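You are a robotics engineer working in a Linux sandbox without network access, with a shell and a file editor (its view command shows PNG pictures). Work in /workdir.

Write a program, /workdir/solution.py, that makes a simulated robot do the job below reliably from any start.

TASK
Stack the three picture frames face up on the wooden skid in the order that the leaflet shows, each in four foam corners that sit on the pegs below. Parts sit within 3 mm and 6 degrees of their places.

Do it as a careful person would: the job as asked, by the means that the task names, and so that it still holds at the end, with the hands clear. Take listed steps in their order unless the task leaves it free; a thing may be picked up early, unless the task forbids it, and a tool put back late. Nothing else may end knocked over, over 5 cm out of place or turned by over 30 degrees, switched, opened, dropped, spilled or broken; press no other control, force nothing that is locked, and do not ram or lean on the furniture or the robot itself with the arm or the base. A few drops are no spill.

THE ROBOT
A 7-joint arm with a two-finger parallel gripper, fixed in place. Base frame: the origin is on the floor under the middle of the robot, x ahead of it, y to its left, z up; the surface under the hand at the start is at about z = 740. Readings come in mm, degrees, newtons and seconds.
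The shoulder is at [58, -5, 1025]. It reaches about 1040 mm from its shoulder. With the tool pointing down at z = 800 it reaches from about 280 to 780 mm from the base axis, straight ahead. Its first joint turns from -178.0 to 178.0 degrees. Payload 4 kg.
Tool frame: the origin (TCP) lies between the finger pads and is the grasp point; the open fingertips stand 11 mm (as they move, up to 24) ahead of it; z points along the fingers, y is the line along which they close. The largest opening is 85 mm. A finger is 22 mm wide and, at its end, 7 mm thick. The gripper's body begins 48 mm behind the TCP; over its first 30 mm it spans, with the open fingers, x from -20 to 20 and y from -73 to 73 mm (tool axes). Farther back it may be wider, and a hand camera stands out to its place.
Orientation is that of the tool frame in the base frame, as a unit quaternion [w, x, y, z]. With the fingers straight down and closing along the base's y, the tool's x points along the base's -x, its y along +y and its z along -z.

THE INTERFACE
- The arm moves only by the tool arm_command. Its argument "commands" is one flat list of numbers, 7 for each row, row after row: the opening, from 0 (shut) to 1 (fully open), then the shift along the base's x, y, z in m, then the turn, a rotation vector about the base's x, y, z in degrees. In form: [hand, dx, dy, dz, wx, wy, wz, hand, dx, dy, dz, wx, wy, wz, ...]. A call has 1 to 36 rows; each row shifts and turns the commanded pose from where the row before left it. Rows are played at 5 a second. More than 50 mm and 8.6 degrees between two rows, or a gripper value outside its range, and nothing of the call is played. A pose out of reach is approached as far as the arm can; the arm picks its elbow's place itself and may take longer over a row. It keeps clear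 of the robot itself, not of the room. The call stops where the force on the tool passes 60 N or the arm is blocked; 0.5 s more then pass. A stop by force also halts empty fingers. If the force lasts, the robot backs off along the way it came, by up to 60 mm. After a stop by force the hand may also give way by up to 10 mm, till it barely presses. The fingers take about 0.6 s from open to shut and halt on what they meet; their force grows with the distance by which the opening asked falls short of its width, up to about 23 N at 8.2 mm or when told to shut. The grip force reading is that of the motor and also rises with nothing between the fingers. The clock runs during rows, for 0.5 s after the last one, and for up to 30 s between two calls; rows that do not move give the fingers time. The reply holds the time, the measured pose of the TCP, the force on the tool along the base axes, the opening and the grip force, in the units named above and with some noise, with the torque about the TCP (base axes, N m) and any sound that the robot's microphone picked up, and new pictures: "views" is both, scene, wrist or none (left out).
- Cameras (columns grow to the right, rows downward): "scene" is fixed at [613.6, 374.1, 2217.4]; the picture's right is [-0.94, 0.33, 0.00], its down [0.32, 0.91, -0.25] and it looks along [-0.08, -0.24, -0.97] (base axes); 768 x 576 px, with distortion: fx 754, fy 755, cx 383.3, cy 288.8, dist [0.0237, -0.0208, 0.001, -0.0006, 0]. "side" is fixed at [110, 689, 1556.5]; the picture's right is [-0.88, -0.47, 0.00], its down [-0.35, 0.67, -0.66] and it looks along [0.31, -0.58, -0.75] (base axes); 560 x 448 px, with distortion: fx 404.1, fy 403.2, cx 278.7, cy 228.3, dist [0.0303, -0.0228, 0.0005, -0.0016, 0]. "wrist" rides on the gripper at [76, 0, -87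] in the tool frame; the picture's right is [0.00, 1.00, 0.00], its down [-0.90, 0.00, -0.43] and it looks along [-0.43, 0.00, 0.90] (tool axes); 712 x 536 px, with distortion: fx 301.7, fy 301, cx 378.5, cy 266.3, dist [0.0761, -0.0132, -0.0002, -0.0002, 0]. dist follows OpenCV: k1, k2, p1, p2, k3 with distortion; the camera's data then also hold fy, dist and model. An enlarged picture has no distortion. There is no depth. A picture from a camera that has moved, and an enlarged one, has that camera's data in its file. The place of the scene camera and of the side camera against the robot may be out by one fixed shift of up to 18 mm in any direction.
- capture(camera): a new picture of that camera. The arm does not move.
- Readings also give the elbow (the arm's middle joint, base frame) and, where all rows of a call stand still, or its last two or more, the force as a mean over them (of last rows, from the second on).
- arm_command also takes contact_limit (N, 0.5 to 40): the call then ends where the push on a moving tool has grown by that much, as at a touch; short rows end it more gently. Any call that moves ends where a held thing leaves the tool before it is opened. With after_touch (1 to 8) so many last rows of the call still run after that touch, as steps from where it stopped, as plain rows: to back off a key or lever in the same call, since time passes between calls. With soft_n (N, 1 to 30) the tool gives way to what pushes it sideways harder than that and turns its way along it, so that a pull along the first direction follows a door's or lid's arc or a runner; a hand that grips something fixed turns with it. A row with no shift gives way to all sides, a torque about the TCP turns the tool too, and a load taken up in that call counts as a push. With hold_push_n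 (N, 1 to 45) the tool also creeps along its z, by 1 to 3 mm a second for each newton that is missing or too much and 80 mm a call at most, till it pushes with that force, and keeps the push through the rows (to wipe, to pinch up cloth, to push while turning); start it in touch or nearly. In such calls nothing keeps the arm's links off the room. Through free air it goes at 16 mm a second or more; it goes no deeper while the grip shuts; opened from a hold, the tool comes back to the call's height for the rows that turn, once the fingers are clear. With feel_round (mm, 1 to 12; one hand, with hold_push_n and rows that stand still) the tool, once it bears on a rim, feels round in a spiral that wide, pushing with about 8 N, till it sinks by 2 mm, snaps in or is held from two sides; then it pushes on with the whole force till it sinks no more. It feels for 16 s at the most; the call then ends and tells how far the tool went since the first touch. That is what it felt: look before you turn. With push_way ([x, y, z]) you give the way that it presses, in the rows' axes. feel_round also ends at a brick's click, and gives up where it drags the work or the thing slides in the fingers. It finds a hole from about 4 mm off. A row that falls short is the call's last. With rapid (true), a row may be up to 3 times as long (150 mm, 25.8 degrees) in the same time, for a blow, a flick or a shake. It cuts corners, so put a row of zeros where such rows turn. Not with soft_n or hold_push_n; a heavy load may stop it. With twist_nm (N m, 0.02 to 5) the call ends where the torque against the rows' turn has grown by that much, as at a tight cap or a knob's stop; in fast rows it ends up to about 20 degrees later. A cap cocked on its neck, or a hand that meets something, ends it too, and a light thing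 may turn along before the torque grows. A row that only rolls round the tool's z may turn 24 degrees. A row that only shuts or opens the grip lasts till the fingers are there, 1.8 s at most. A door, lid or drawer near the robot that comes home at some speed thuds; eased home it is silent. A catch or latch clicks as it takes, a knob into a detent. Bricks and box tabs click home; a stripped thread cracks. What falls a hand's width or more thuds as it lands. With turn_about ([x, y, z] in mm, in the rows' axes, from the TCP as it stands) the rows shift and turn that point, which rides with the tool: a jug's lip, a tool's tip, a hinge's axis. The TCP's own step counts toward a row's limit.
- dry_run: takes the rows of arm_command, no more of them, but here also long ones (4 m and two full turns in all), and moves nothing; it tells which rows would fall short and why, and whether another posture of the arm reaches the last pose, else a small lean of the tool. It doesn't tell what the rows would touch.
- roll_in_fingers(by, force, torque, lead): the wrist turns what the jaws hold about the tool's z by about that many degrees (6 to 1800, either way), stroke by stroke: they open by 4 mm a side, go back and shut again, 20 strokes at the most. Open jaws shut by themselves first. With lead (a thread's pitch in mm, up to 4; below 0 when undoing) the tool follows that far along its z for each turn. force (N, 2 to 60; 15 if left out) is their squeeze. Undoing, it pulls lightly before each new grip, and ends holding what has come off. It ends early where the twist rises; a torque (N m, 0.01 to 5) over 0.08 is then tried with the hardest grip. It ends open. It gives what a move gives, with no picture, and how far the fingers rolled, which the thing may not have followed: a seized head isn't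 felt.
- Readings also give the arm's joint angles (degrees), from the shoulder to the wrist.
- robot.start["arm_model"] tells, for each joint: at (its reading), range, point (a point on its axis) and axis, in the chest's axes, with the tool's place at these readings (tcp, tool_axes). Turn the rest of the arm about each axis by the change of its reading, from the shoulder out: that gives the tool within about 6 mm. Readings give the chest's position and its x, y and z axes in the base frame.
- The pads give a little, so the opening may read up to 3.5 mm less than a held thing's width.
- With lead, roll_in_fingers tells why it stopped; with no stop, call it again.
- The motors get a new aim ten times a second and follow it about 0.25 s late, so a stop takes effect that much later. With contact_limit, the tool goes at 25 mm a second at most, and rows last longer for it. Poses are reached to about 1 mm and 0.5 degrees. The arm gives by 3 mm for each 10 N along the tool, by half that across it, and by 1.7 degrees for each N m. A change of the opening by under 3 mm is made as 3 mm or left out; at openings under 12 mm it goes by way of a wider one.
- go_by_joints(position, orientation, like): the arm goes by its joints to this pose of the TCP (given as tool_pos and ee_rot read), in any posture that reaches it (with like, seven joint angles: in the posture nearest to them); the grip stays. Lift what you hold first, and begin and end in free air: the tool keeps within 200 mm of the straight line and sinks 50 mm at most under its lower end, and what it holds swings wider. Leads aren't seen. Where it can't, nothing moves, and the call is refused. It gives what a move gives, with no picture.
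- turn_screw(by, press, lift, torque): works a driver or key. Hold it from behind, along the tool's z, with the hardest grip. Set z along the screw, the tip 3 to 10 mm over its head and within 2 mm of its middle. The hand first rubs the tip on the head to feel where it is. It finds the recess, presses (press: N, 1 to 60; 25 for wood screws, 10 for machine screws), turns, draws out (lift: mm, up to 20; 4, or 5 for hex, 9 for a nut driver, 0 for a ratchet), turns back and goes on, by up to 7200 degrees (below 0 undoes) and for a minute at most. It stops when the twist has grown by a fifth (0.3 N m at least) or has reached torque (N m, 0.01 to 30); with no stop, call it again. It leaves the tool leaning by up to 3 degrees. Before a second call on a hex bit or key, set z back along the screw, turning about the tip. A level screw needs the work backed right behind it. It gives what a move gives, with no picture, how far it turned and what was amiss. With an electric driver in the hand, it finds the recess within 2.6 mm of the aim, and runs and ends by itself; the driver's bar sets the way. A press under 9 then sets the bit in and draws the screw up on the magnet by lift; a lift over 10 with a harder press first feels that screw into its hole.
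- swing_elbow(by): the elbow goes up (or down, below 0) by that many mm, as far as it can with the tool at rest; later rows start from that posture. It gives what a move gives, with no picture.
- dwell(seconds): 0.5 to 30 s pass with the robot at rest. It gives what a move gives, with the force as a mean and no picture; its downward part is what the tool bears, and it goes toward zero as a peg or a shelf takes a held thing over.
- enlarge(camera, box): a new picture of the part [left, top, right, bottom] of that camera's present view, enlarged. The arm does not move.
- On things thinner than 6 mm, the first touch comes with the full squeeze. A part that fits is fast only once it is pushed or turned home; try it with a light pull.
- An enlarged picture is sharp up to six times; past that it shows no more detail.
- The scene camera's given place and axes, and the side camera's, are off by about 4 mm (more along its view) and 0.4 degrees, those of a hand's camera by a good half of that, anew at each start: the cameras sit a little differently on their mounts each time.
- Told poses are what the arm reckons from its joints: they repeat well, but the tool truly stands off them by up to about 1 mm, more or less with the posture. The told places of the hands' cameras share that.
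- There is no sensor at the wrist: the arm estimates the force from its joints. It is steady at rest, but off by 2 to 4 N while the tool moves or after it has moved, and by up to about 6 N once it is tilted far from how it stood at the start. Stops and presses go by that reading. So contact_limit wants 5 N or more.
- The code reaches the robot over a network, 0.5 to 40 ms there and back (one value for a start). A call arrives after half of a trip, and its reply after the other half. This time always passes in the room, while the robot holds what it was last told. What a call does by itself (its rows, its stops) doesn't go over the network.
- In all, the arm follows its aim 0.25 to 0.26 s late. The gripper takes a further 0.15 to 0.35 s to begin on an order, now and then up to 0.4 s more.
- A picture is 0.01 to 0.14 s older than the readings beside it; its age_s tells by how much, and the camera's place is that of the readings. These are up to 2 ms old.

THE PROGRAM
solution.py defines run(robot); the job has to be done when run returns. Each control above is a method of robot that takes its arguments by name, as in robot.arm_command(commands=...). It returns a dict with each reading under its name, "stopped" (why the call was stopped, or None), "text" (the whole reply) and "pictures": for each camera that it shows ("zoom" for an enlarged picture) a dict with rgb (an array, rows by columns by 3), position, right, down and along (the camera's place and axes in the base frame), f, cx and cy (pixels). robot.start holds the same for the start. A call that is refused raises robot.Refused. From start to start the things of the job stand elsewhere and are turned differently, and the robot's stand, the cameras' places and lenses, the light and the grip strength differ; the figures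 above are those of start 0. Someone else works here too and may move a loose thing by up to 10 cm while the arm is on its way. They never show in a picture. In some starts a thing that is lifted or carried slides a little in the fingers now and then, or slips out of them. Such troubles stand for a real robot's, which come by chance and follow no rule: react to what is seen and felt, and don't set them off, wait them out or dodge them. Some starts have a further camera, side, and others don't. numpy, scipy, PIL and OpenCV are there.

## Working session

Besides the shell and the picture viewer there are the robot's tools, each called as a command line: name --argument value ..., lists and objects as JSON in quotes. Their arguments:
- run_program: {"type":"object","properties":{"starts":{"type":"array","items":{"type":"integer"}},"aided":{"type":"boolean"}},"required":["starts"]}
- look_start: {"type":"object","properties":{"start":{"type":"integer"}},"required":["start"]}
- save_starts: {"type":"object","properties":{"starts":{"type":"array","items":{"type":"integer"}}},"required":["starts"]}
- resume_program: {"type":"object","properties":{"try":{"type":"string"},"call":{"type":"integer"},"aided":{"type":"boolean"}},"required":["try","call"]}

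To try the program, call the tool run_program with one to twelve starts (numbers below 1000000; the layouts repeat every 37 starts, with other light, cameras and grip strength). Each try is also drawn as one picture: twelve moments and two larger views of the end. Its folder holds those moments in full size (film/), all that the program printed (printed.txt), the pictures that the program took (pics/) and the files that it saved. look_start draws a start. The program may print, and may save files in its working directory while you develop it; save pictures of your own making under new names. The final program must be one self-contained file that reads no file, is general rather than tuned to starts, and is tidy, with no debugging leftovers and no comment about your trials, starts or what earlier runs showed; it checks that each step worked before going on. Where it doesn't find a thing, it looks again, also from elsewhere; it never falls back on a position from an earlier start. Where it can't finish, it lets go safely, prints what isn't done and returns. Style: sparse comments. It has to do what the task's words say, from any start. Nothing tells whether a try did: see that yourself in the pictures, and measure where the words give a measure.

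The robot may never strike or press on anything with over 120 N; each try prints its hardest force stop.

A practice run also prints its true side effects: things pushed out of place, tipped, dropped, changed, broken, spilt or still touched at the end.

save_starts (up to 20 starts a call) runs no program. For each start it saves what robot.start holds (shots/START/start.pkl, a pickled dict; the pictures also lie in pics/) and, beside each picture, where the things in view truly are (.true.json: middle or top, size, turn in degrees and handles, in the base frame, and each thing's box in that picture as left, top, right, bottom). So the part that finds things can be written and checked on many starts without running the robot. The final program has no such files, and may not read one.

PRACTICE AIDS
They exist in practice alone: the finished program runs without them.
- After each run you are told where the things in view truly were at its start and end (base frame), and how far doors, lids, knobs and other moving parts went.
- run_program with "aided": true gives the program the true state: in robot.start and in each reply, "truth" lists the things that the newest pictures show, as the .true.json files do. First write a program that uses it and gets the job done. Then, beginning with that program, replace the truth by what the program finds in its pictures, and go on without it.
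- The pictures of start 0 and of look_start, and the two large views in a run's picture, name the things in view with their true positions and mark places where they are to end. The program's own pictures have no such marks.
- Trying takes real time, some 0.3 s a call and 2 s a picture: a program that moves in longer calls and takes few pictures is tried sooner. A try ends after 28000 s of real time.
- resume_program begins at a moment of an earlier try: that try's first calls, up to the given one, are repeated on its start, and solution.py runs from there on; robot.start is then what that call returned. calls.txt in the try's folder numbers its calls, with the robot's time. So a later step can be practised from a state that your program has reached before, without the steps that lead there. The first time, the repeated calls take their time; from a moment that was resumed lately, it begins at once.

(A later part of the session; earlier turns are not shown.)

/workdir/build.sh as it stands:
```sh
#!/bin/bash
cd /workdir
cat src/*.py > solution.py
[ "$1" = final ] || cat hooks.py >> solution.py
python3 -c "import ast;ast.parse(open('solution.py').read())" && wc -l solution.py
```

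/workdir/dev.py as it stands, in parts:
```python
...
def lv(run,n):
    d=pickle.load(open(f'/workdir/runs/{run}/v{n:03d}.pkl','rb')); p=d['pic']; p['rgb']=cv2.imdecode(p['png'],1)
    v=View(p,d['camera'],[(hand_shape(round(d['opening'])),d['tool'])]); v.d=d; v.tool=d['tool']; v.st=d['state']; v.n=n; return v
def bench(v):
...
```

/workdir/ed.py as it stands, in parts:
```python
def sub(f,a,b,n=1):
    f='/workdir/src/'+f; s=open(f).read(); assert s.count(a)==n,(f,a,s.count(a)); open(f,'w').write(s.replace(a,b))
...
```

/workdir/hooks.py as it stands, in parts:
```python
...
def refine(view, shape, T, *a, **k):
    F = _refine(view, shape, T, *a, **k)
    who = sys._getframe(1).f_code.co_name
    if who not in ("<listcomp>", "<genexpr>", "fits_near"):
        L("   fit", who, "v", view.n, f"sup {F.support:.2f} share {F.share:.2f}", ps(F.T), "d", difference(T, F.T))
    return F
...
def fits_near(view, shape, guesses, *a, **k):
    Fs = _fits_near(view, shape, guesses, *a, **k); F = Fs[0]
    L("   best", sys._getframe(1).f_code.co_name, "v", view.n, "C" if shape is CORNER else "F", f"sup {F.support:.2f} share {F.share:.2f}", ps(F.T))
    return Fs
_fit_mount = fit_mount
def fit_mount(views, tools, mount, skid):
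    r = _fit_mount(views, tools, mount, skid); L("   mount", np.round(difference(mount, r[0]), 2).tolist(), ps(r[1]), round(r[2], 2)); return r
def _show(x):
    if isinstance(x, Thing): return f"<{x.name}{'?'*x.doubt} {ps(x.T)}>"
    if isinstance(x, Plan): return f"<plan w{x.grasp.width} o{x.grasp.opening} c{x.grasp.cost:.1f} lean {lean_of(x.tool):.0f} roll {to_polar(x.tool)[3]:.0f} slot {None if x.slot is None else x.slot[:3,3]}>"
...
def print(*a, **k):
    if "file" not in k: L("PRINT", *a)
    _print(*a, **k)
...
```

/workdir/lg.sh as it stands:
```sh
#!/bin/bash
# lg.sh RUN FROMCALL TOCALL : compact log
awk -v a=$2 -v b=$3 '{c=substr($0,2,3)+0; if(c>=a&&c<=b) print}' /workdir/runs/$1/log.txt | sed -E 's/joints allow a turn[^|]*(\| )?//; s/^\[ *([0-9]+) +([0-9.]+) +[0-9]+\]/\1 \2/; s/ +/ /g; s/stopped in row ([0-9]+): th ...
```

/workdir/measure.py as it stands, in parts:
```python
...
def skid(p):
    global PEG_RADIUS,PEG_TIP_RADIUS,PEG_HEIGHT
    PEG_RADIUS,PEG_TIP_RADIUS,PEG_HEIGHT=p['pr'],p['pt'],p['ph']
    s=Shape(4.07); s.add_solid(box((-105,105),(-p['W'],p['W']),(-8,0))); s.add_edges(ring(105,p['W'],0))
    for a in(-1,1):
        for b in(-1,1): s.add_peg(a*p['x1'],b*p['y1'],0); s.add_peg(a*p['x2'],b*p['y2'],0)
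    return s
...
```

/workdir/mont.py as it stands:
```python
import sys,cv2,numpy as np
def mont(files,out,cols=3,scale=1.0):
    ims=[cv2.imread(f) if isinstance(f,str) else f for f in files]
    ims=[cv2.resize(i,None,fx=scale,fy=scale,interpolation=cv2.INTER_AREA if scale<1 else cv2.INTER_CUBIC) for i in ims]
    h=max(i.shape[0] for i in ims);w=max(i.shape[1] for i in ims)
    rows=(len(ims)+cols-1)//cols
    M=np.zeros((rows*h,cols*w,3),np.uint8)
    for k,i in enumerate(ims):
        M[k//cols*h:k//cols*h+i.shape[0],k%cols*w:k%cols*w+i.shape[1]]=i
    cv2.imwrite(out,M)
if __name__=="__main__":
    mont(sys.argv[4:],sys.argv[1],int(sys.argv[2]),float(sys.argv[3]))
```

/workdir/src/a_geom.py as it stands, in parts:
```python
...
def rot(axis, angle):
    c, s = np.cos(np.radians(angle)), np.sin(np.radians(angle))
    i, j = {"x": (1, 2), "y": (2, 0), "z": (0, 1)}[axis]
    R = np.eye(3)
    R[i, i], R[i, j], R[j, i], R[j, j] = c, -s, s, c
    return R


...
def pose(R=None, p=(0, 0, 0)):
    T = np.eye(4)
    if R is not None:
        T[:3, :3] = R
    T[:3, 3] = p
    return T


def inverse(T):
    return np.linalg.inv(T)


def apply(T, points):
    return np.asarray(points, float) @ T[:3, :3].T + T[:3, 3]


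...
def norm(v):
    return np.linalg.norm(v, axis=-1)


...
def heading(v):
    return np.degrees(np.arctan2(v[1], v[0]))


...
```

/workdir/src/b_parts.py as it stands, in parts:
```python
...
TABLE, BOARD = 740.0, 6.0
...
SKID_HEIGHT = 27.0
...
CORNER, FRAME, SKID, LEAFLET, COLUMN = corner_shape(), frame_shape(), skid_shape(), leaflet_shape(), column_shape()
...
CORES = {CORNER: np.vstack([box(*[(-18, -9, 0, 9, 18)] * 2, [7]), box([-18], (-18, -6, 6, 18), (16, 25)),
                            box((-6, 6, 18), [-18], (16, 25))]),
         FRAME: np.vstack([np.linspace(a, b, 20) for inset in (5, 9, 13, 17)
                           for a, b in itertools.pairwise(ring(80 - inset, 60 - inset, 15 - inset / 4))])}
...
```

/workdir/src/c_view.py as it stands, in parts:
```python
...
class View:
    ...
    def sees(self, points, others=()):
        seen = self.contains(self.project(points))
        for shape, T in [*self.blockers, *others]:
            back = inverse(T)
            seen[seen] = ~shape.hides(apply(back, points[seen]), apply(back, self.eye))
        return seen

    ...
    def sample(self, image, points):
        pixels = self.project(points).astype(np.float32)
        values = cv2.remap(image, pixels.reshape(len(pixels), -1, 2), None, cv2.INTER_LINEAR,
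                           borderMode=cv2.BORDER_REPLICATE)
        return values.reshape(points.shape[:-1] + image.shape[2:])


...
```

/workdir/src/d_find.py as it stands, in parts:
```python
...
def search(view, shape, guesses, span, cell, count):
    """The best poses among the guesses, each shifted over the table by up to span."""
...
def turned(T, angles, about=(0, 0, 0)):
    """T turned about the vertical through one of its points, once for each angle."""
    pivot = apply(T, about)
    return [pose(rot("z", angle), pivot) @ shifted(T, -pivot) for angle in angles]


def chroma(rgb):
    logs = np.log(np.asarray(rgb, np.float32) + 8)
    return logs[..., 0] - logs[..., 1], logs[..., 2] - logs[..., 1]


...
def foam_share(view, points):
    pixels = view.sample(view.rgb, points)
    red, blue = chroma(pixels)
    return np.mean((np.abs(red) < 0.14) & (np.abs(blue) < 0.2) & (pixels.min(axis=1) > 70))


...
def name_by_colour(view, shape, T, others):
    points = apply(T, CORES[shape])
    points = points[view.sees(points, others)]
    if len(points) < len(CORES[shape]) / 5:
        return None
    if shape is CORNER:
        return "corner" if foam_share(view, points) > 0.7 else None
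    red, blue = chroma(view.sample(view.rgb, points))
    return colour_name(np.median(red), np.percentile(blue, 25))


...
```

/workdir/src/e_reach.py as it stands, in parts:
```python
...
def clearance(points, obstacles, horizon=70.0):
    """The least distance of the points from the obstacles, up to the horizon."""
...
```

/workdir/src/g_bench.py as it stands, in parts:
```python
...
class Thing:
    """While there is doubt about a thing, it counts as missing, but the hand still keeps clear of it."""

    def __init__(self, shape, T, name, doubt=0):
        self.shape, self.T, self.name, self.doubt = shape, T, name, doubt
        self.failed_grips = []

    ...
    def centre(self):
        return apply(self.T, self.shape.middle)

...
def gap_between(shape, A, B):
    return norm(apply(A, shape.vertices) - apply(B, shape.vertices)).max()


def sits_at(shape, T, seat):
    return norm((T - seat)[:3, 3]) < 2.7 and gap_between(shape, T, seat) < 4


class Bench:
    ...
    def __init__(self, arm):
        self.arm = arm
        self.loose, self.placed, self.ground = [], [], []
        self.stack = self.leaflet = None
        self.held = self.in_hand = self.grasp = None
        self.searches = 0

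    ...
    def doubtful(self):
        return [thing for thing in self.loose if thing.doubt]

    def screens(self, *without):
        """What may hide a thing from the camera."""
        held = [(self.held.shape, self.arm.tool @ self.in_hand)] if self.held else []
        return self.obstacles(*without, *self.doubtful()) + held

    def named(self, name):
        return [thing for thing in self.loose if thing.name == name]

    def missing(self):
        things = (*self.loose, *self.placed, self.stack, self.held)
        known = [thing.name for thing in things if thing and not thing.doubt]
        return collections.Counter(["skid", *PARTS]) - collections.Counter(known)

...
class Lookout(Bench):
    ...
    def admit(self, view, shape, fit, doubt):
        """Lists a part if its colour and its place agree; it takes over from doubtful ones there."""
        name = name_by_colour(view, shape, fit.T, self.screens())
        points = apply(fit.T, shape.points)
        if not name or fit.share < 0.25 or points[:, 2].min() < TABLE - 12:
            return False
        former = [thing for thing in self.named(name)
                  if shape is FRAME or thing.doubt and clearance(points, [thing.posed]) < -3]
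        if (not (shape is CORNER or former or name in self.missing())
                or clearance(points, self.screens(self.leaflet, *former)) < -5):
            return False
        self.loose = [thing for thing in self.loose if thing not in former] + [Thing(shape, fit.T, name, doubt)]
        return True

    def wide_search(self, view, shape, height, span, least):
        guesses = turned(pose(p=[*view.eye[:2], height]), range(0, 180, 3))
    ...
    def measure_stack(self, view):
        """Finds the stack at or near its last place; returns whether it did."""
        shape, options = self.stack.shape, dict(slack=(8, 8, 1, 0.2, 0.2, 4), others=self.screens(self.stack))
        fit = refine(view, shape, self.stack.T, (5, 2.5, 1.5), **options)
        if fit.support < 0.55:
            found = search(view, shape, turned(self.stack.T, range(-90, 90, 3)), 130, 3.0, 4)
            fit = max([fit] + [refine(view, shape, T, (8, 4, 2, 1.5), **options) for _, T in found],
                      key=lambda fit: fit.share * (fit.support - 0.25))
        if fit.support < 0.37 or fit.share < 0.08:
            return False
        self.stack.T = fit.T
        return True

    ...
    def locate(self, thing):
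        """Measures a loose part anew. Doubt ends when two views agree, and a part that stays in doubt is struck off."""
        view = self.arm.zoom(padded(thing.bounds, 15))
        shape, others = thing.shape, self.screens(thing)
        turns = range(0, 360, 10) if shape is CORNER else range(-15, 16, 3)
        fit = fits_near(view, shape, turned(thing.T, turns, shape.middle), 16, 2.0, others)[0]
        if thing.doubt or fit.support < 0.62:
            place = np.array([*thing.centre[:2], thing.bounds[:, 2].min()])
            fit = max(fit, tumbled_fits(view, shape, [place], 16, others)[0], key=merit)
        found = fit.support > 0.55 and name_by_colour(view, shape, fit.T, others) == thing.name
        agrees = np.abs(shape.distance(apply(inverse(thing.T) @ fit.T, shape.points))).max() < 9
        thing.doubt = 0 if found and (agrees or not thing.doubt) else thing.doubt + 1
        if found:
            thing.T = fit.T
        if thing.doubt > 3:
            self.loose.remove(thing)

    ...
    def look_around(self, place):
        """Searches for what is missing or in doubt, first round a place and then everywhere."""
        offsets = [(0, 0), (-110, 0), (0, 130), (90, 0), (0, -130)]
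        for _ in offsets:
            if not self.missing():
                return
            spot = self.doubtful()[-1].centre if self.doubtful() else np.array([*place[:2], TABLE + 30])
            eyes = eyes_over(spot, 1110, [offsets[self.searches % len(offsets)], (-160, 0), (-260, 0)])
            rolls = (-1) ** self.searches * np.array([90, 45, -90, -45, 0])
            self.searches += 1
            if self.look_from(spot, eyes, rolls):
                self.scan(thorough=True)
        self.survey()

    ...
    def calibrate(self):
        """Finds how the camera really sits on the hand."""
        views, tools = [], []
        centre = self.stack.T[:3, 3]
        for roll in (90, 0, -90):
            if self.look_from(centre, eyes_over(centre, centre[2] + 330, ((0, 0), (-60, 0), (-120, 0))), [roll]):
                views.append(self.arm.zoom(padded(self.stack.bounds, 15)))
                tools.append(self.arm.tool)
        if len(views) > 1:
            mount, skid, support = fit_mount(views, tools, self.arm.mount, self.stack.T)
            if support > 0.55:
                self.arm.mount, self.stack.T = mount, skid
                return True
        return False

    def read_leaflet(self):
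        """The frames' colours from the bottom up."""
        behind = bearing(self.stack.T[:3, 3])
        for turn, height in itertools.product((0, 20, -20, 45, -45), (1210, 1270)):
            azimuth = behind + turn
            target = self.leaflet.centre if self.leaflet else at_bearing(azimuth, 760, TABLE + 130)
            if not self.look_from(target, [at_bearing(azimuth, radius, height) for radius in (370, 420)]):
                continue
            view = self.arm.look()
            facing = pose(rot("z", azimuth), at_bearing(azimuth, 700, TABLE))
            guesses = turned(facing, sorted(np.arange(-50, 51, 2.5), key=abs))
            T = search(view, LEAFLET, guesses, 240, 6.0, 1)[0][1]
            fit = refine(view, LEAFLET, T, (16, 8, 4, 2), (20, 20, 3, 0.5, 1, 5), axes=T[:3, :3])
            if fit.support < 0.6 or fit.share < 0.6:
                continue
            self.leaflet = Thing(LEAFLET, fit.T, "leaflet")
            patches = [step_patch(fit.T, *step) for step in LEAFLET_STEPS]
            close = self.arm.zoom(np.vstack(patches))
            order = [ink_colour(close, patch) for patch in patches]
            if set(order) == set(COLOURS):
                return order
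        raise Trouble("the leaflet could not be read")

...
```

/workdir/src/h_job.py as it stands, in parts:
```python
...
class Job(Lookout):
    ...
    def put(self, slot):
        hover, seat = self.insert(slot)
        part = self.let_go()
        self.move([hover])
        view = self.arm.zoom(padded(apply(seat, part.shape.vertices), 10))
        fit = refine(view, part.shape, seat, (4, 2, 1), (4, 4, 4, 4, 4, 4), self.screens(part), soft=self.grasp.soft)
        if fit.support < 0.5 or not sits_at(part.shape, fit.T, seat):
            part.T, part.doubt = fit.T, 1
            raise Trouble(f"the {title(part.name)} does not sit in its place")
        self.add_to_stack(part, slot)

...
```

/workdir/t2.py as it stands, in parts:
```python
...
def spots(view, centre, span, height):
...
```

```bash
cd /workdir; for x in "5 251" "7 329" "8 370" "9 241" "9 314"; do set -- $x; echo "== $1"; ./lg.sh 010_start$1 $(($2-9)) $(($2+10)) | grep -E "fit|best|press|now|add_to" | cut -c1-170 | head -12; done; cat dev.py
```

```text
== 5
243 377.3 fit measure_held v 87 sup 0.69 share 0.59 [316.4 305.3 852.3] yaw 42.6 tilt 0.6 d [-1.1 1.3 0.3 0. 0.3 0.1]
243 377.3 fit measure_stack v 86 sup 0.59 share 0.28 [339. 357.8 767.8] yaw 132.7 tilt 0.3 d [ 0. -0.6 -0.1 -0.1 -0.1 0.3]
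243 377.3 fit find_seat v 87 sup 0.72 share 0.19 [349.7 269.5 768. ] yaw 42.4 tilt 0.3 d [-0. -0.4 -0.2 0. -0. -0.3]
243 377.3 > press_home [349.6 269.7 799. ] yaw 42.4 tilt 0.3
246 381.4 fit measure_held v 88 sup 0.76 share 0.59 [349.6 269.9 810.2] yaw 42.6 tilt 0.5 d [-0.6 0.1 -0. -0. 0.1 -0. ]
247 383.9 < press_home True
251 388.3 fit put v 89 sup 0.69 share 0.51 [352.2 268. 802.4] yaw 42.8 tilt 3.4 d [ 2.6 -1.7 3.5 -0.9 -3. 0.3]
256 392.9 best locate v 91 C sup 0.79 share 0.53 [348.9 268.7 798.7] yaw 42.3 tilt 0.3
256 392.9 best tumbled_fits v 91 C sup 0.79 share 0.53 [348.9 268.7 798.7] yaw 42.3 tilt 0.3
256 392.9 now <corner [348.9 268.7 798.7] yaw 42.3 tilt 0.3>
257 392.9 best find_corner v 92 C sup 0.15 share 0.04 [528.6 549.1 743.5] yaw 138.9 tilt 9.1
259 405.6 fit measure_stack v 93 sup 0.51 share 0.39 [339. 357.9 766.9] yaw 132.2 tilt 0.5 d [-0.1 0.1 -0.9 -0.2 0.4 -0.5]
== 7
320 502.4 fit measure_held v 107 sup 0.66 share 0.56 [230.6 440.9 885. ] yaw -53.8 tilt 0.5 d [ 1.7 -1.2 -0.2 -0.4 -0.4 0.2]
320 502.4 fit measure_stack v 106 sup 0.65 share 0.19 [349.6 442. 768.5] yaw 126.0 tilt 0.6 d [ 0.1 0.8 -0.8 -0. 0.2 0.1]
320 502.4 fit find_seat v 107 sup 0.73 share 0.11 [265.4 469.5 800.4] yaw -54.1 tilt 0.6 d [-0.5 -0.1 -0. 0. -0. -0.1]
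320 502.4 > press_home [265.7 469.5 831.4] yaw -54.1 tilt 0.6
323 506.5 fit measure_held v 108 sup 0.70 share 0.56 [266.4 470.1 843.3] yaw -53.8 tilt 0.7 d [0.3 0.1 0.4 0.2 0. 0. ]
325 509.2 < press_home True
329 514.0 fit put v 109 sup 0.81 share 0.45 [265.5 469.1 828.6] yaw -54.5 tilt 0.3 d [-0.2 -0.3 -2.8 -0.1 -0.9 -0.5]
334 520.2 best locate v 111 C sup 0.77 share 0.63 [264.7 468.8 827.9] yaw -54.5 tilt 0.5
334 520.2 best tumbled_fits v 111 C sup 0.77 share 0.65 [264.4 468.2 828.8] yaw -54.4 tilt 0.2
334 520.2 now <corner [264.4 468.2 828.8] yaw -54.4 tilt 0.2>
334 520.2 fit wide_search v 110 sup 0.57 share 0.85 [ 4.3 657.4 745. ] yaw 89.7 tilt 0.6 d [-0.6 0.2 -1. -0.6 0.1 -0.3]
336 532.2 fit measure_stack v 112 sup 0.44 share 0.42 [349.3 440.6 768.3] yaw 125.9 tilt 0.6 d [-0.3 -1.4 -0.3 -0.1 -0. -0.1]
== 8
362 586.4 fit measure_held v 119 sup 0.69 share 0.58 [463.1 277.6 884.2] yaw 44.7 tilt 0.8 d [-2.3 0.1 0.8 -0.2 -0.3 0.3]
362 586.4 fit measure_stack v 118 sup 0.65 share 0.18 [417.9 396.6 769.4] yaw 134.8 tilt 0.7 d [-1.5 -0.4 1.8 -0. 0. -0. ]
362 586.4 fit find_seat v 119 sup 0.80 share 0.18 [431.8 309.1 800.6] yaw 44.8 tilt 0.7 d [-0.3 -0.2 -0.1 0. -0. 0. ]
362 586.4 > press_home [432.2 309.2 831.6] yaw 44.8 tilt 0.7
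365 590.4 fit measure_held v 120 sup 0.70 share 0.58 [432.4 309.5 844. ] yaw 44.6 tilt 1.0 d [ 0. 0. 0.1 0. 0.2 -0.3]
366 592.3 < press_home True
370 596.7 fit put v 121 sup 0.79 share 0.45 [432. 309.3 828.9] yaw 44.9 tilt 0.2 d [-0.2 0.1 -2.7 0.4 -0.6 0.1]
375 601.0 best locate v 123 C sup 0.80 share 0.45 [432.9 309. 829.3] yaw 44.9 tilt 0.1
375 601.0 best tumbled_fits v 123 C sup 0.80 share 0.45 [432.9 309. 829.3] yaw 44.9 tilt 0.1
375 601.0 now <corner [432.9 309. 829.3] yaw 44.9 tilt 0.1>
377 608.2 fit measure_stack v 124 sup 0.45 share 0.40 [418.7 396. 768.6] yaw 135.1 tilt 0.7 d [ 0.8 -0.6 -0.8 -0.2 -0.1 0.3]
377 608.2 fit measure_stack v 124 sup 0.45 share 0.40 [418.7 396. 768.6] yaw 135.1 tilt 0.7 d [ 0.8 -0.6 -0.8 -0.2 -0.1 0.3]
== 9
233 350.1 fit measure_held v 88 sup 0.70 share 0.52 [360.1 282.1 851.9] yaw 49.4 tilt 0.3 d [ 0.4 0.5 0.5 0.1 0.4 -0.1]
233 350.1 fit measure_stack v 87 sup 0.56 share 0.28 [374.4 339.1 767.8] yaw 139.9 tilt 0.5 d [1.4 0.5 0.9 0.1 0.3 0.1]
233 350.1 fit find_seat v 88 sup 0.78 share 0.41 [395.8 253.2 767.3] yaw 49.7 tilt 0.3 d [-0. -0.1 -0.1 -0.1 -0.1 -0.2]
233 350.1 > press_home [396. 253.1 798.3] yaw 49.7 tilt 0.3
236 354.1 fit measure_held v 89 sup 0.76 share 0.52 [396.2 253.4 810.2] yaw 49.5 tilt 0.3 d [-0.1 0. 0. -0.1 -0.2 0.1]
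237 355.9 < press_home True
241 360.3 fit put v 90 sup 0.72 share 0.51 [398.8 252.1 802.5] yaw 50.0 tilt 3.2 d [ 2.8 -1. 4.2 -0.6 -3.5 0.2]
246 369.4 best locate v 92 C sup 0.79 share 0.45 [396.8 253.9 798.4] yaw 49.5 tilt 0.3
246 369.4 best tumbled_fits v 92 C sup 0.79 share 0.45 [396.8 253.9 798.4] yaw 49.5 tilt 0.3
246 369.4 now <corner [396.8 253.9 798.4] yaw 49.5 tilt 0.3>
248 376.2 fit measure_stack v 93 sup 0.48 share 0.38 [373.4 340.2 767.5] yaw 139.8 tilt 0.4 d [-1. 1. -0.3 -0.1 -0.1 -0. ]
248 376.2 fit measure_stack v 93 sup 0.48 share 0.38 [373.3 340.2 767.5] yaw 139.8 tilt 0.4 d [ 2. 1. -0.3 -0.1 -0.1 -0. ]
== 9
305 479.4 fit measure_held v 109 sup 0.73 share 0.54 [387. 398.9 883.6] yaw -130.3 tilt 1.6 d [-1.5 2.5 -0. 0.9 0.6 -0.2]
305 479.4 fit measure_stack v 108 sup 0.57 share 0.31 [372.9 340.2 766.7] yaw 139.8 tilt 0.5 d [-1.2 0.9 -0.7 -0.2 0.1 -0.1]
305 479.4 fit find_seat v 109 sup 0.74 share 0.43 [351.6 426.2 798. ] yaw -129.9 tilt 0.4 d [-0.3 -0. 0.3 -0.1 -0.2 0.3]
305 479.4 > press_home [351.7 426.3 829. ] yaw -129.9 tilt 0.4
308 483.5 fit measure_held v 110 sup 0.73 share 0.54 [352.6 425.8 840.6] yaw -129.8 tilt 0.4 d [ 0.1 -0.3 0. 0.1 0. -0. ]
310 486.2 < press_home True
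314 490.6 fit put v 111 sup 0.69 share 0.51 [350. 427.7 831.8] yaw -129.7 tilt 2.5 d [-1.8 1.4 2.8 0.6 2.1 0.1]
319 500.1 best locate v 113 C sup 0.76 share 0.60 [351.3 426.5 828.6] yaw -130.1 tilt 0.6
319 500.1 best tumbled_fits v 113 C sup 0.76 share 0.60 [351.3 426.5 828.6] yaw -130.1 tilt 0.6
319 500.1 now <corner [351.3 426.5 828.6] yaw -130.1 tilt 0.6>
319 500.1 fit wide_search v 112 sup 0.63 share 0.49 [ 54.3 546.8 746.9] yaw 40.6 tilt 0.6 d [ 0.1 -1.6 0.9 0.1 -0.6 -1.4]
321 511.9 fit measure_stack v 114 sup 0.53 share 0.44 [373.7 339.7 767.8] yaw 139.7 tilt 0.7 d [ 0.8 -0.5 1.2 -0. 0.2 -0. ]
import pickle,glob,sys,json,time
for f in sorted(glob.glob('/workdir/src/*.py')): exec(compile(open(f).read(),f,'exec'))
from mont import mont
np.set_printoptions(suppress=True,precision=2,linewidth=200)
def truth(s):
    T={}
    for f in glob.glob(f'/workdir/shots/{s}/pics/*.true.json'):
        for t in json.load(open(f))['things']: T[(t['name'],tuple(t['centre']))]=t
    return list(T.values())
def load(f,op=85):
    p=pickle.load(open(f,'rb')); return View(p,told_camera(p),[(hand_shape(op),pose(p['R'],p['tool_pos']))])
def shape_of(n): return CORNER if n=='corner' else FRAME
def lv(run,n):
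    d=pickle.load(open(f'/workdir/runs/{run}/v{n:03d}.pkl','rb')); p=d['pic']; p['rgb']=cv2.imdecode(p['png'],1)
    v=View(p,d['camera'],[(hand_shape(round(d['opening'])),d['tool'])]); v.d=d; v.tool=d['tool']; v.st=d['state']; v.n=n; return v
def bench(v):
    class A: pass
    a=A(); a.tool=v.tool; a.opening=v.d['opening']; a.mount=v.d['mount']; a.look=lambda: v; a.zoom=lambda p: v
    a.viewpoint=lambda *x: Arm.viewpoint(a,*x)
    b=Job(a); st=v.st
    b.loose=[Thing(shape_of(n),T,n) for n,T in st['loose']]
    if st['stack'] is not None: b.stack=Thing(SKID,st['stack'],'skid')
    if st['leaflet'] is not None: b.leaflet=Thing(LEAFLET,st['leaflet'],'leaflet')
    if st['placed']: b.set_placed([Thing(shape_of(n),T,n) for n,T in st['placed']])
    if st['held']: b.held=Thing(shape_of(st['held']),None,st['held']); b.in_hand=st['in_hand']; b.grasp=Grasp(inverse(b.in_hand),st['width'],st["width"]+16,st["width"]-3,np.round(inverse(b.in_hand)[:3,1])*(st['held']=='corner'),0)
    return b
def dots(im,view,P,col,sc=1,r=1.5):
    for (u,v) in view.project(P): cv2.circle(im,(int(((u+.5)*sc-.5)*16),int(((v+.5)*sc-.5)*16)),int(r*16),col,-1,cv2.LINE_AA,4)
def draw(view,shape,T,others=(),sc=1,im=None,r=1.2):
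    if im is None: im=cv2.resize(view.rgb[:,:,::-1],None,fx=sc,fy=sc,interpolation=cv2.INTER_CUBIC)
    m=EdgeMatch(view,shape,T,1.5,others); P,_,_,tr=m.pair(T,.5)
    dots(im,view,P[tr>.3],(255,0,0),sc,r); dots(im,view,P[tr<=.3],(0,0,255),sc,r)
    return im
def show(run,ns,out='/workdir/v/a.png',cols=3,scale=.8,over=True):
    ims=[]
    for n in ns:
        v=lv(run,n); b=bench(v); im=v.rgb[:,:,::-1].copy()
        if over:
            for t in [*b.loose,b.stack]:
                if t: draw(v,t.shape,t.T,b.screens(t),im=im)
            if b.held: draw(v,b.held.shape,v.tool@b.in_hand,im=im)
        cv2.putText(im,f'{n} call {v.d["call"]}',(5,20),0,.7,(255,0,255),2); ims.append(im)
    mont(ims,out,cols,scale)
if __name__=='__main__':
    a=sys.argv[1:]; over='-r' not in a; a=[x for x in a if x!='-r']
    show(a[0],[int(x) for x in a[1:]],over=over,cols=3 if len(a)-1 not in (2,4) else 2)
```

```bash
cd /workdir; ./lg.sh 010_start11 181 193 | cut -c1-170; grep -h "mount" runs/010_*/log.txt | cut -c1-120
```

```text
181 267.2 . a 3 [519.7 128.9 880.1] F [1.2, -1.2, -0.9] op 63.9 0.0 [ 43 38 44 95 -29 59 -82] 
182 267.2 fit put v 70 sup 0.73 share 0.51 [518.5 95.7 798.1] yaw 88.5 tilt 0.2 d [-0.1 -0.8 -0.5 0.1 0.1 -0. ]
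182 267.2 > add_to_stack <corner [518.5 96.9 797.4] yaw 88.4 tilt 0.1> [-71.8 -51.8 31. ] yaw 0.0 tilt 0.0
182 267.2 > choose corner [[ 71.8 -51.8 31. ] yaw 90.0 tilt 0.0]
182 267.2 < choose [<corner [283.8 -38.8 735. ] yaw 87.7 tilt 8.3>, <plan w48.0 o64.0 c0.0 lean 7 roll 7 slot [ 71.8 -51.8 31. ]>, [[ 71.8 -51.8 31. ] yaw 90.0 tilt 0.0]]
183 272.0 . a 20 [299.3 -40.5 835.1] F [1.0, 1.5, -1.4] op 63.9 0.0 [ 8 20 22 135 -12 35 22] 
184 273.7 . go_by 0 [299.4 -40.7 834.9] F [0.6, 0.5, -1.9] op 63.9 0.1 [-10 19 0 134 0 34 8] 
184 273.7 > scan
185 273.7 > locate <corner [283.8 -38.8 735. ] yaw 87.7 tilt 8.3>
186 273.7 best locate v 72 C sup 0.82 share 0.59 [287.7 -44.7 743.6] yaw 87.7 tilt 8.3
186 273.7 now <corner? [283.8 -38.8 735. ] yaw 87.7 tilt 8.3>
186 273.7 PRINT Setback: the corner is not where it was.
186 273.7 > take_stock
187 275.7 . a 3 [299. -40.8 895.6] F [0.4, -1.4, -2.2] op 63.9 0.0 [-10 10 0 129 0 48 8] 
188 277.4 . a 4 [299. -40.8 895.6] F [0.4, -1.4, -2.2] op 84.9 0.1 [-10 10 0 129 0 48 8] 
188 277.4 > look_around [299.4 -40.7 834.9]
189 280.9 . a 15 [ 268.4 -96.1 1004.5] F [-0.1, -0.3, -1.4] op 84.9 0.0 [-26 -5 10 120 -8 69 119] 
189 280.9 > scan
190 280.9 > locate <corner? [283.8 -38.8 735. ] yaw 87.7 tilt 8.3>
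191 280.9 best locate v 74 C sup 0.82 share 0.50 [288.3 -45.3 743.7] yaw 87.7 tilt 8.4
191 280.9 best tumbled_fits v 74 C sup 0.82 share 0.50 [288.3 -45.3 743.7] yaw 87.7 tilt 8.4
191 280.9 now <corner?? [288.3 -45.3 743.7] yaw 87.7 tilt 8.4>
192 280.9 best find_corner v 75 C sup 0.83 share 0.50 [288.3 -45.4 743.7] yaw 87.8 tilt 8.4
192 280.9 missing {} NEW <corner [288.3 -45.4 743.7] yaw 87.8 tilt 8.4>
192 280.9 > check_stack
193 290.2 . a 14 [ 487.6 114. 1013.5] F [-0.4, 0.2, -0.7] op 84.9 0.0 [ 2 22 -9 86 -6 74 104] 
[ 44   64.7    28]    mount [0.01, 1.98, -3.59, -0.09, -0.11, -0.0] [372.8 412.8 767. ] yaw 141.0 tilt 0.0 0.8
[ 41   63.4    20]    mount [1.21, 3.36, -6.44, -0.14, -0.07, -0.02] [468.6 171.  766.9] yaw 88.1 tilt 0.0 0.79
[ 45   65.2    28]    mount [-2.05, -1.94, 0.2, 0.07, -0.13, 0.01] [449.5 -37.6 767. ] yaw 92.8 tilt 0.0 0.79
[ 61  133.0    59]    mount [0.83, -1.71, -2.64, 0.17, -0.03, 0.01] [431.3 263.6 767. ] yaw 33.3 tilt 0.0 0.77
[ 40   53.9    21]    mount [-0.15, 0.84, 0.59, -0.05, -0.08, -0.01] [338.7 358.3 767. ] yaw 132.3 tilt 0.0 0.8
[ 42   53.3    18]    mount [-1.92, -1.07, -0.49, 0.01, -0.05, 0.01] [348.6 440.7 767. ] yaw 126.4 tilt 0.0 0.78
[ 44   59.4    23]    mount [-1.79, 2.57, -3.92, -0.03, -0.13, -0.01] [418.6 395.4 767. ] yaw 135.3 tilt 0.0 0.81
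[ 47   55.7    21]    mount [-1.63, -1.22, -0.2, 0.02, -0.06, 0.0] [373.  339.6 767. ] yaw 140.1 tilt 0.0 0.8
```

```bash
cd /workdir; cat > t15.py <<'E'
from dev import *
v=lv('010_start11',72); b=bench(v)
t=min(b.loose,key=lambda t: norm(t.centre[:2]-[284,-44]))
f=fits_near(v,CORNER,turned(t.T,range(0,360,10),CORNER.middle),16,2.0,b.screens(t))[0]
P=apply(f.T,CORES[CORNER]); s=v.sees(P,b.screens(t)); print(f.support,s.sum(),len(P))
px=v.sample(v.rgb,P[s]); print(px[:40].T); print(np.round(chroma(px),2)); print(foam_share(v,P[s]))
E
python3 t15.py; python3 dev.py 010_start11 71 72 -r
```

```text
0.8163542499167048 39 39
[[109 114 208 228 237 105 115 216 232 171 105 114 220 228 234 111 114 209 195 239 118 113 202 218 243 111 197 216 230 231 240 241 162 108 211 112 218 115 213]
 [ 90  96 198 219 226  88  95 205 220 162  88  95 210 218 222  92  96 199 185 228  97  94 192 208 233  92 185 203 220 221 229 231 154  91 201  92 209  97 202]
 [ 69  73 188 207 217  69  76 195 210 153  67  74 200 208 212  70  73 189 175 220  75  73 183 198 223  71 175 195 210 211 221 221 141  70 191  70 196  74 192]]
[[ 0.18  0.16  0.05  0.04  0.05  0.16  0.18  0.05  0.05  0.05  0.16  0.17  0.04  0.04  0.05  0.17  0.16  0.05  0.05  0.05  0.18  0.17  0.05  0.05  0.04  0.17  0.06  0.06  0.04  0.04  0.05  0.04
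   0.05  0.16  0.05  0.18  0.04  0.16  0.05]
 [-0.24 -0.25 -0.05 -0.05 -0.04 -0.22 -0.2  -0.05 -0.04 -0.05 -0.25 -0.23 -0.05 -0.05 -0.04 -0.25 -0.25 -0.05 -0.05 -0.03 -0.24 -0.23 -0.05 -0.05 -0.04 -0.24 -0.05 -0.04 -0.04 -0.04 -0.03 -0.04
  -0.08 -0.24 -0.05 -0.25 -0.06 -0.25 -0.05]]
0.6410256410256411
```

View /workdir/v/a.png

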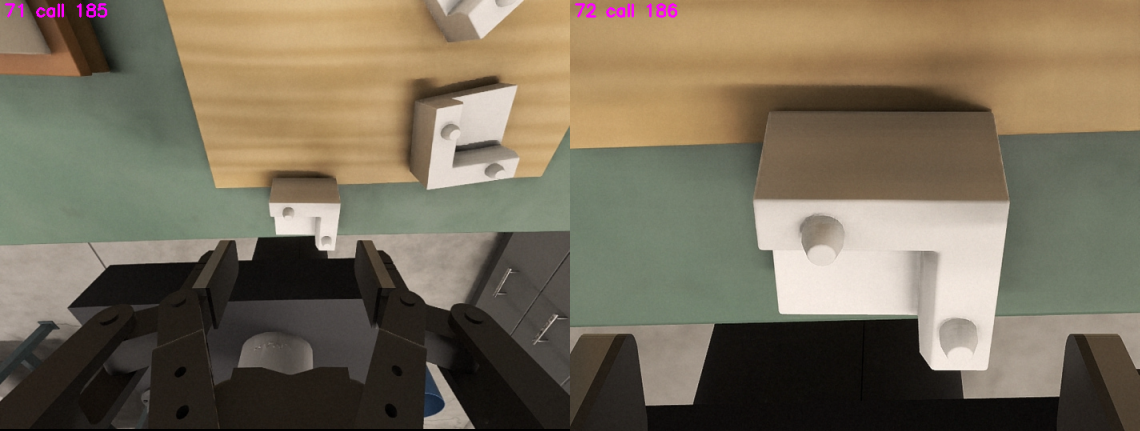

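```bash
cd /workdir; cat ed.py; cp -r src bak/src_03; cat > p1.py <<'E'
from ed import *
sub('d_find','foam_share(view, points) > 0.7','foam_share(view, points) > 0.45')
sub('g_bench','''        name = name_by_colour(view, shape, fit.T, self.screens())
        points = apply(fit.T, shape.points)
        if not name or fit.share < 0.25 or points[:, 2].min() < TABLE - 12:
            return False
        former = [thing for thing in self.named(name)
                  if shape is FRAME or thing.doubt and clearance(points, [thing.posed]) < -3]
        if (not (shape is CORNER or former or name in self.missing())
                or clearance(points, self.screens(self.leaflet, *former)) < -5):
            return False
        self.loose = [thing for thing in self.loose if thing not in former] + [Thing(shape, fit.T, name, doubt)]
        return True
''','''        name = name_by_colour(view, shape, fit.T, self.screens())
        points = apply(fit.T, np.vstack([shape.points, CORES[shape]]))
        if not name or fit.share < 0.25 or points[:, 2].min() < TABLE - 12:
            return False
        former = [thing for thing in self.named(name)
                  if shape is FRAME or thing.doubt and clearance(points, [thing.posed]) < -3]
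        if (not (shape is CORNER or former or name in self.missing())
                or clearance(points, self.screens(self.leaflet, *former)) < -5):
            return False
        self.loose = [thing for thing in self.loose if thing not in former]
        self.loose.append(Thing(shape, fit.T, name, doubt, self.arm.tool))
        return True
''')
sub('g_bench','''    def __init__(self, shape, T, name, doubt=0):
        self.shape, self.T, self.name, self.doubt = shape, T, name, doubt
''','''    def __init__(self, shape, T, name, doubt=0, seen_from=None):
        self.shape, self.T, self.name, self.doubt, self.seen_from = shape, T, name, doubt, seen_from
''')
sub('g_bench','''        if found:
            thing.T = fit.T
''','''        if found:
            thing.T, thing.seen_from = fit.T, self.arm.tool
''')
sub('g_bench','''Thing(LEAFLET, fit.T, "leaflet")''','''Thing(LEAFLET, fit.T, "leaflet", seen_from=self.arm.tool)''')
sub('g_bench','''            if support > 0.55:
                self.arm.mount''','''            if support > 0.55:
                for thing in (*self.loose, self.leaflet):
                    thing.T = thing.seen_from @ mount @ inverse(thing.seen_from @ self.arm.mount) @ thing.T
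                self.arm.mount''')
sub('g_bench','''        """Finds how the camera really sits on the hand."""''','''        """Finds how the camera really sits on the hand, and corrects what it has measured so far."""''')
sub('d_find','''def fit_mount(views, tools, mount, skid):
    """The camera's pose on the hand, and the skid's, from views of the skid from several sides."""
    told, level = mount, pose(rot("z", heading(skid[:, 0])), [*skid[:2, 3], TABLE + SKID_HEIGHT])
''','''def levelled(skid):
    return pose(rot("z", heading(skid[:, 0])), [*skid[:2, 3], TABLE + SKID_HEIGHT])


def fit_mount(views, tools, mount, skid):
    """The camera's pose on the hand, and the skid's, from views of the skid from several sides."""
    told, level = mount, levelled(skid)
''')
sub('g_bench','''        fit = refine(view, shape, self.stack.T, (5, 2.5, 1.5), **options)
        if fit.support < 0.55:
            found = search(view, shape, turned(self.stack.T, range(-90, 90, 3)), 130, 3.0, 4)
''','''        fit = refine(view, shape, levelled(self.stack.T), (5, 2.5, 1.5), **options)
        if fit.support < 0.55:
            found = search(view, shape, turned(levelled(self.stack.T), range(-90, 90, 3)), 130, 3.0, 4)
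''')
sub('h_job','''        fit = refine(view, part.shape, seat, (4, 2, 1), (4, 4, 4, 4, 4, 4), self.screens(part), soft=self.grasp.soft)
''','''        fit = max((refine(view, part.shape, seat, reaches, (3,) * 6, self.screens(part))
                   for reaches in ((2, 1), (5, 2.5, 1))), key=merit)
''')
sub('g_bench','''    return norm((T - seat)[:3, 3]) < 2.7 and gap_between(shape, T, seat) < 4''',
'''    return norm((T - seat)[:2, 3]) < 2.5 and gap_between(shape, T, seat) < 4.5''')
sub('g_bench','''            spot = self.doubtful()[-1].centre if self.doubtful() else np.array([*place[:2], TABLE + 30])
''','''            spots = [thing.centre for thing in self.doubtful()[::-1]] + [np.array([*place[:2], TABLE + 30])]
            spot = spots[turn % len(spots)]
''')
sub('g_bench','''        for _ in offsets:
            if not self.missing():''','''        for turn in range(len(offsets)):
            if not self.missing():''')
E
python3 p1.py && ./build.sh
```

```text
def sub(f,a,b,n=1):
    f='/workdir/src/'+f; s=open(f).read(); assert s.count(a)==n,(f,a,s.count(a)); open(f,'w').write(s.replace(a,b))
def cut(f,a,b,new=''):
    f='/workdir/src/'+f; s=open(f).read(); assert s.count(a)==1,(f,a,s.count(a)); i=s.index(a); j=s.index(b,i) if b else len(s); open(f,'w').write(s[:i]+new+s[j:])Traceback (most recent call last):
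  File "/workdir/p1.py", line 2, in <module>
    sub('d_find','foam_share(view, points) > 0.7','foam_share(view, points) > 0.45')
    ~~~^^^^^^^^^^^^^^^^^^^^^^^^^^^^^^^^^^^^^^^^^^^^^^^^^^^^^^^^^^^^^^^^^^^^^^^^^^^^^
  File "/workdir/ed.py", line 2, in sub
    f='/workdir/src/'+f; s=open(f).read(); assert s.count(a)==n,(f,a,s.count(a)); open(f,'w').write(s.replace(a,b))
                           ~~~~^^^
FileNotFoundError: [Errno 2] No such file or directory: '/workdir/src/d_find'
```

```bash
cd /workdir; sed -i "s#f='/workdir/src/'+f;#f='/workdir/src/'+f.replace('.py','')+'.py';#" ed.py; python3 p1.py && ./build.sh
```

```text
1755 solution.py
```

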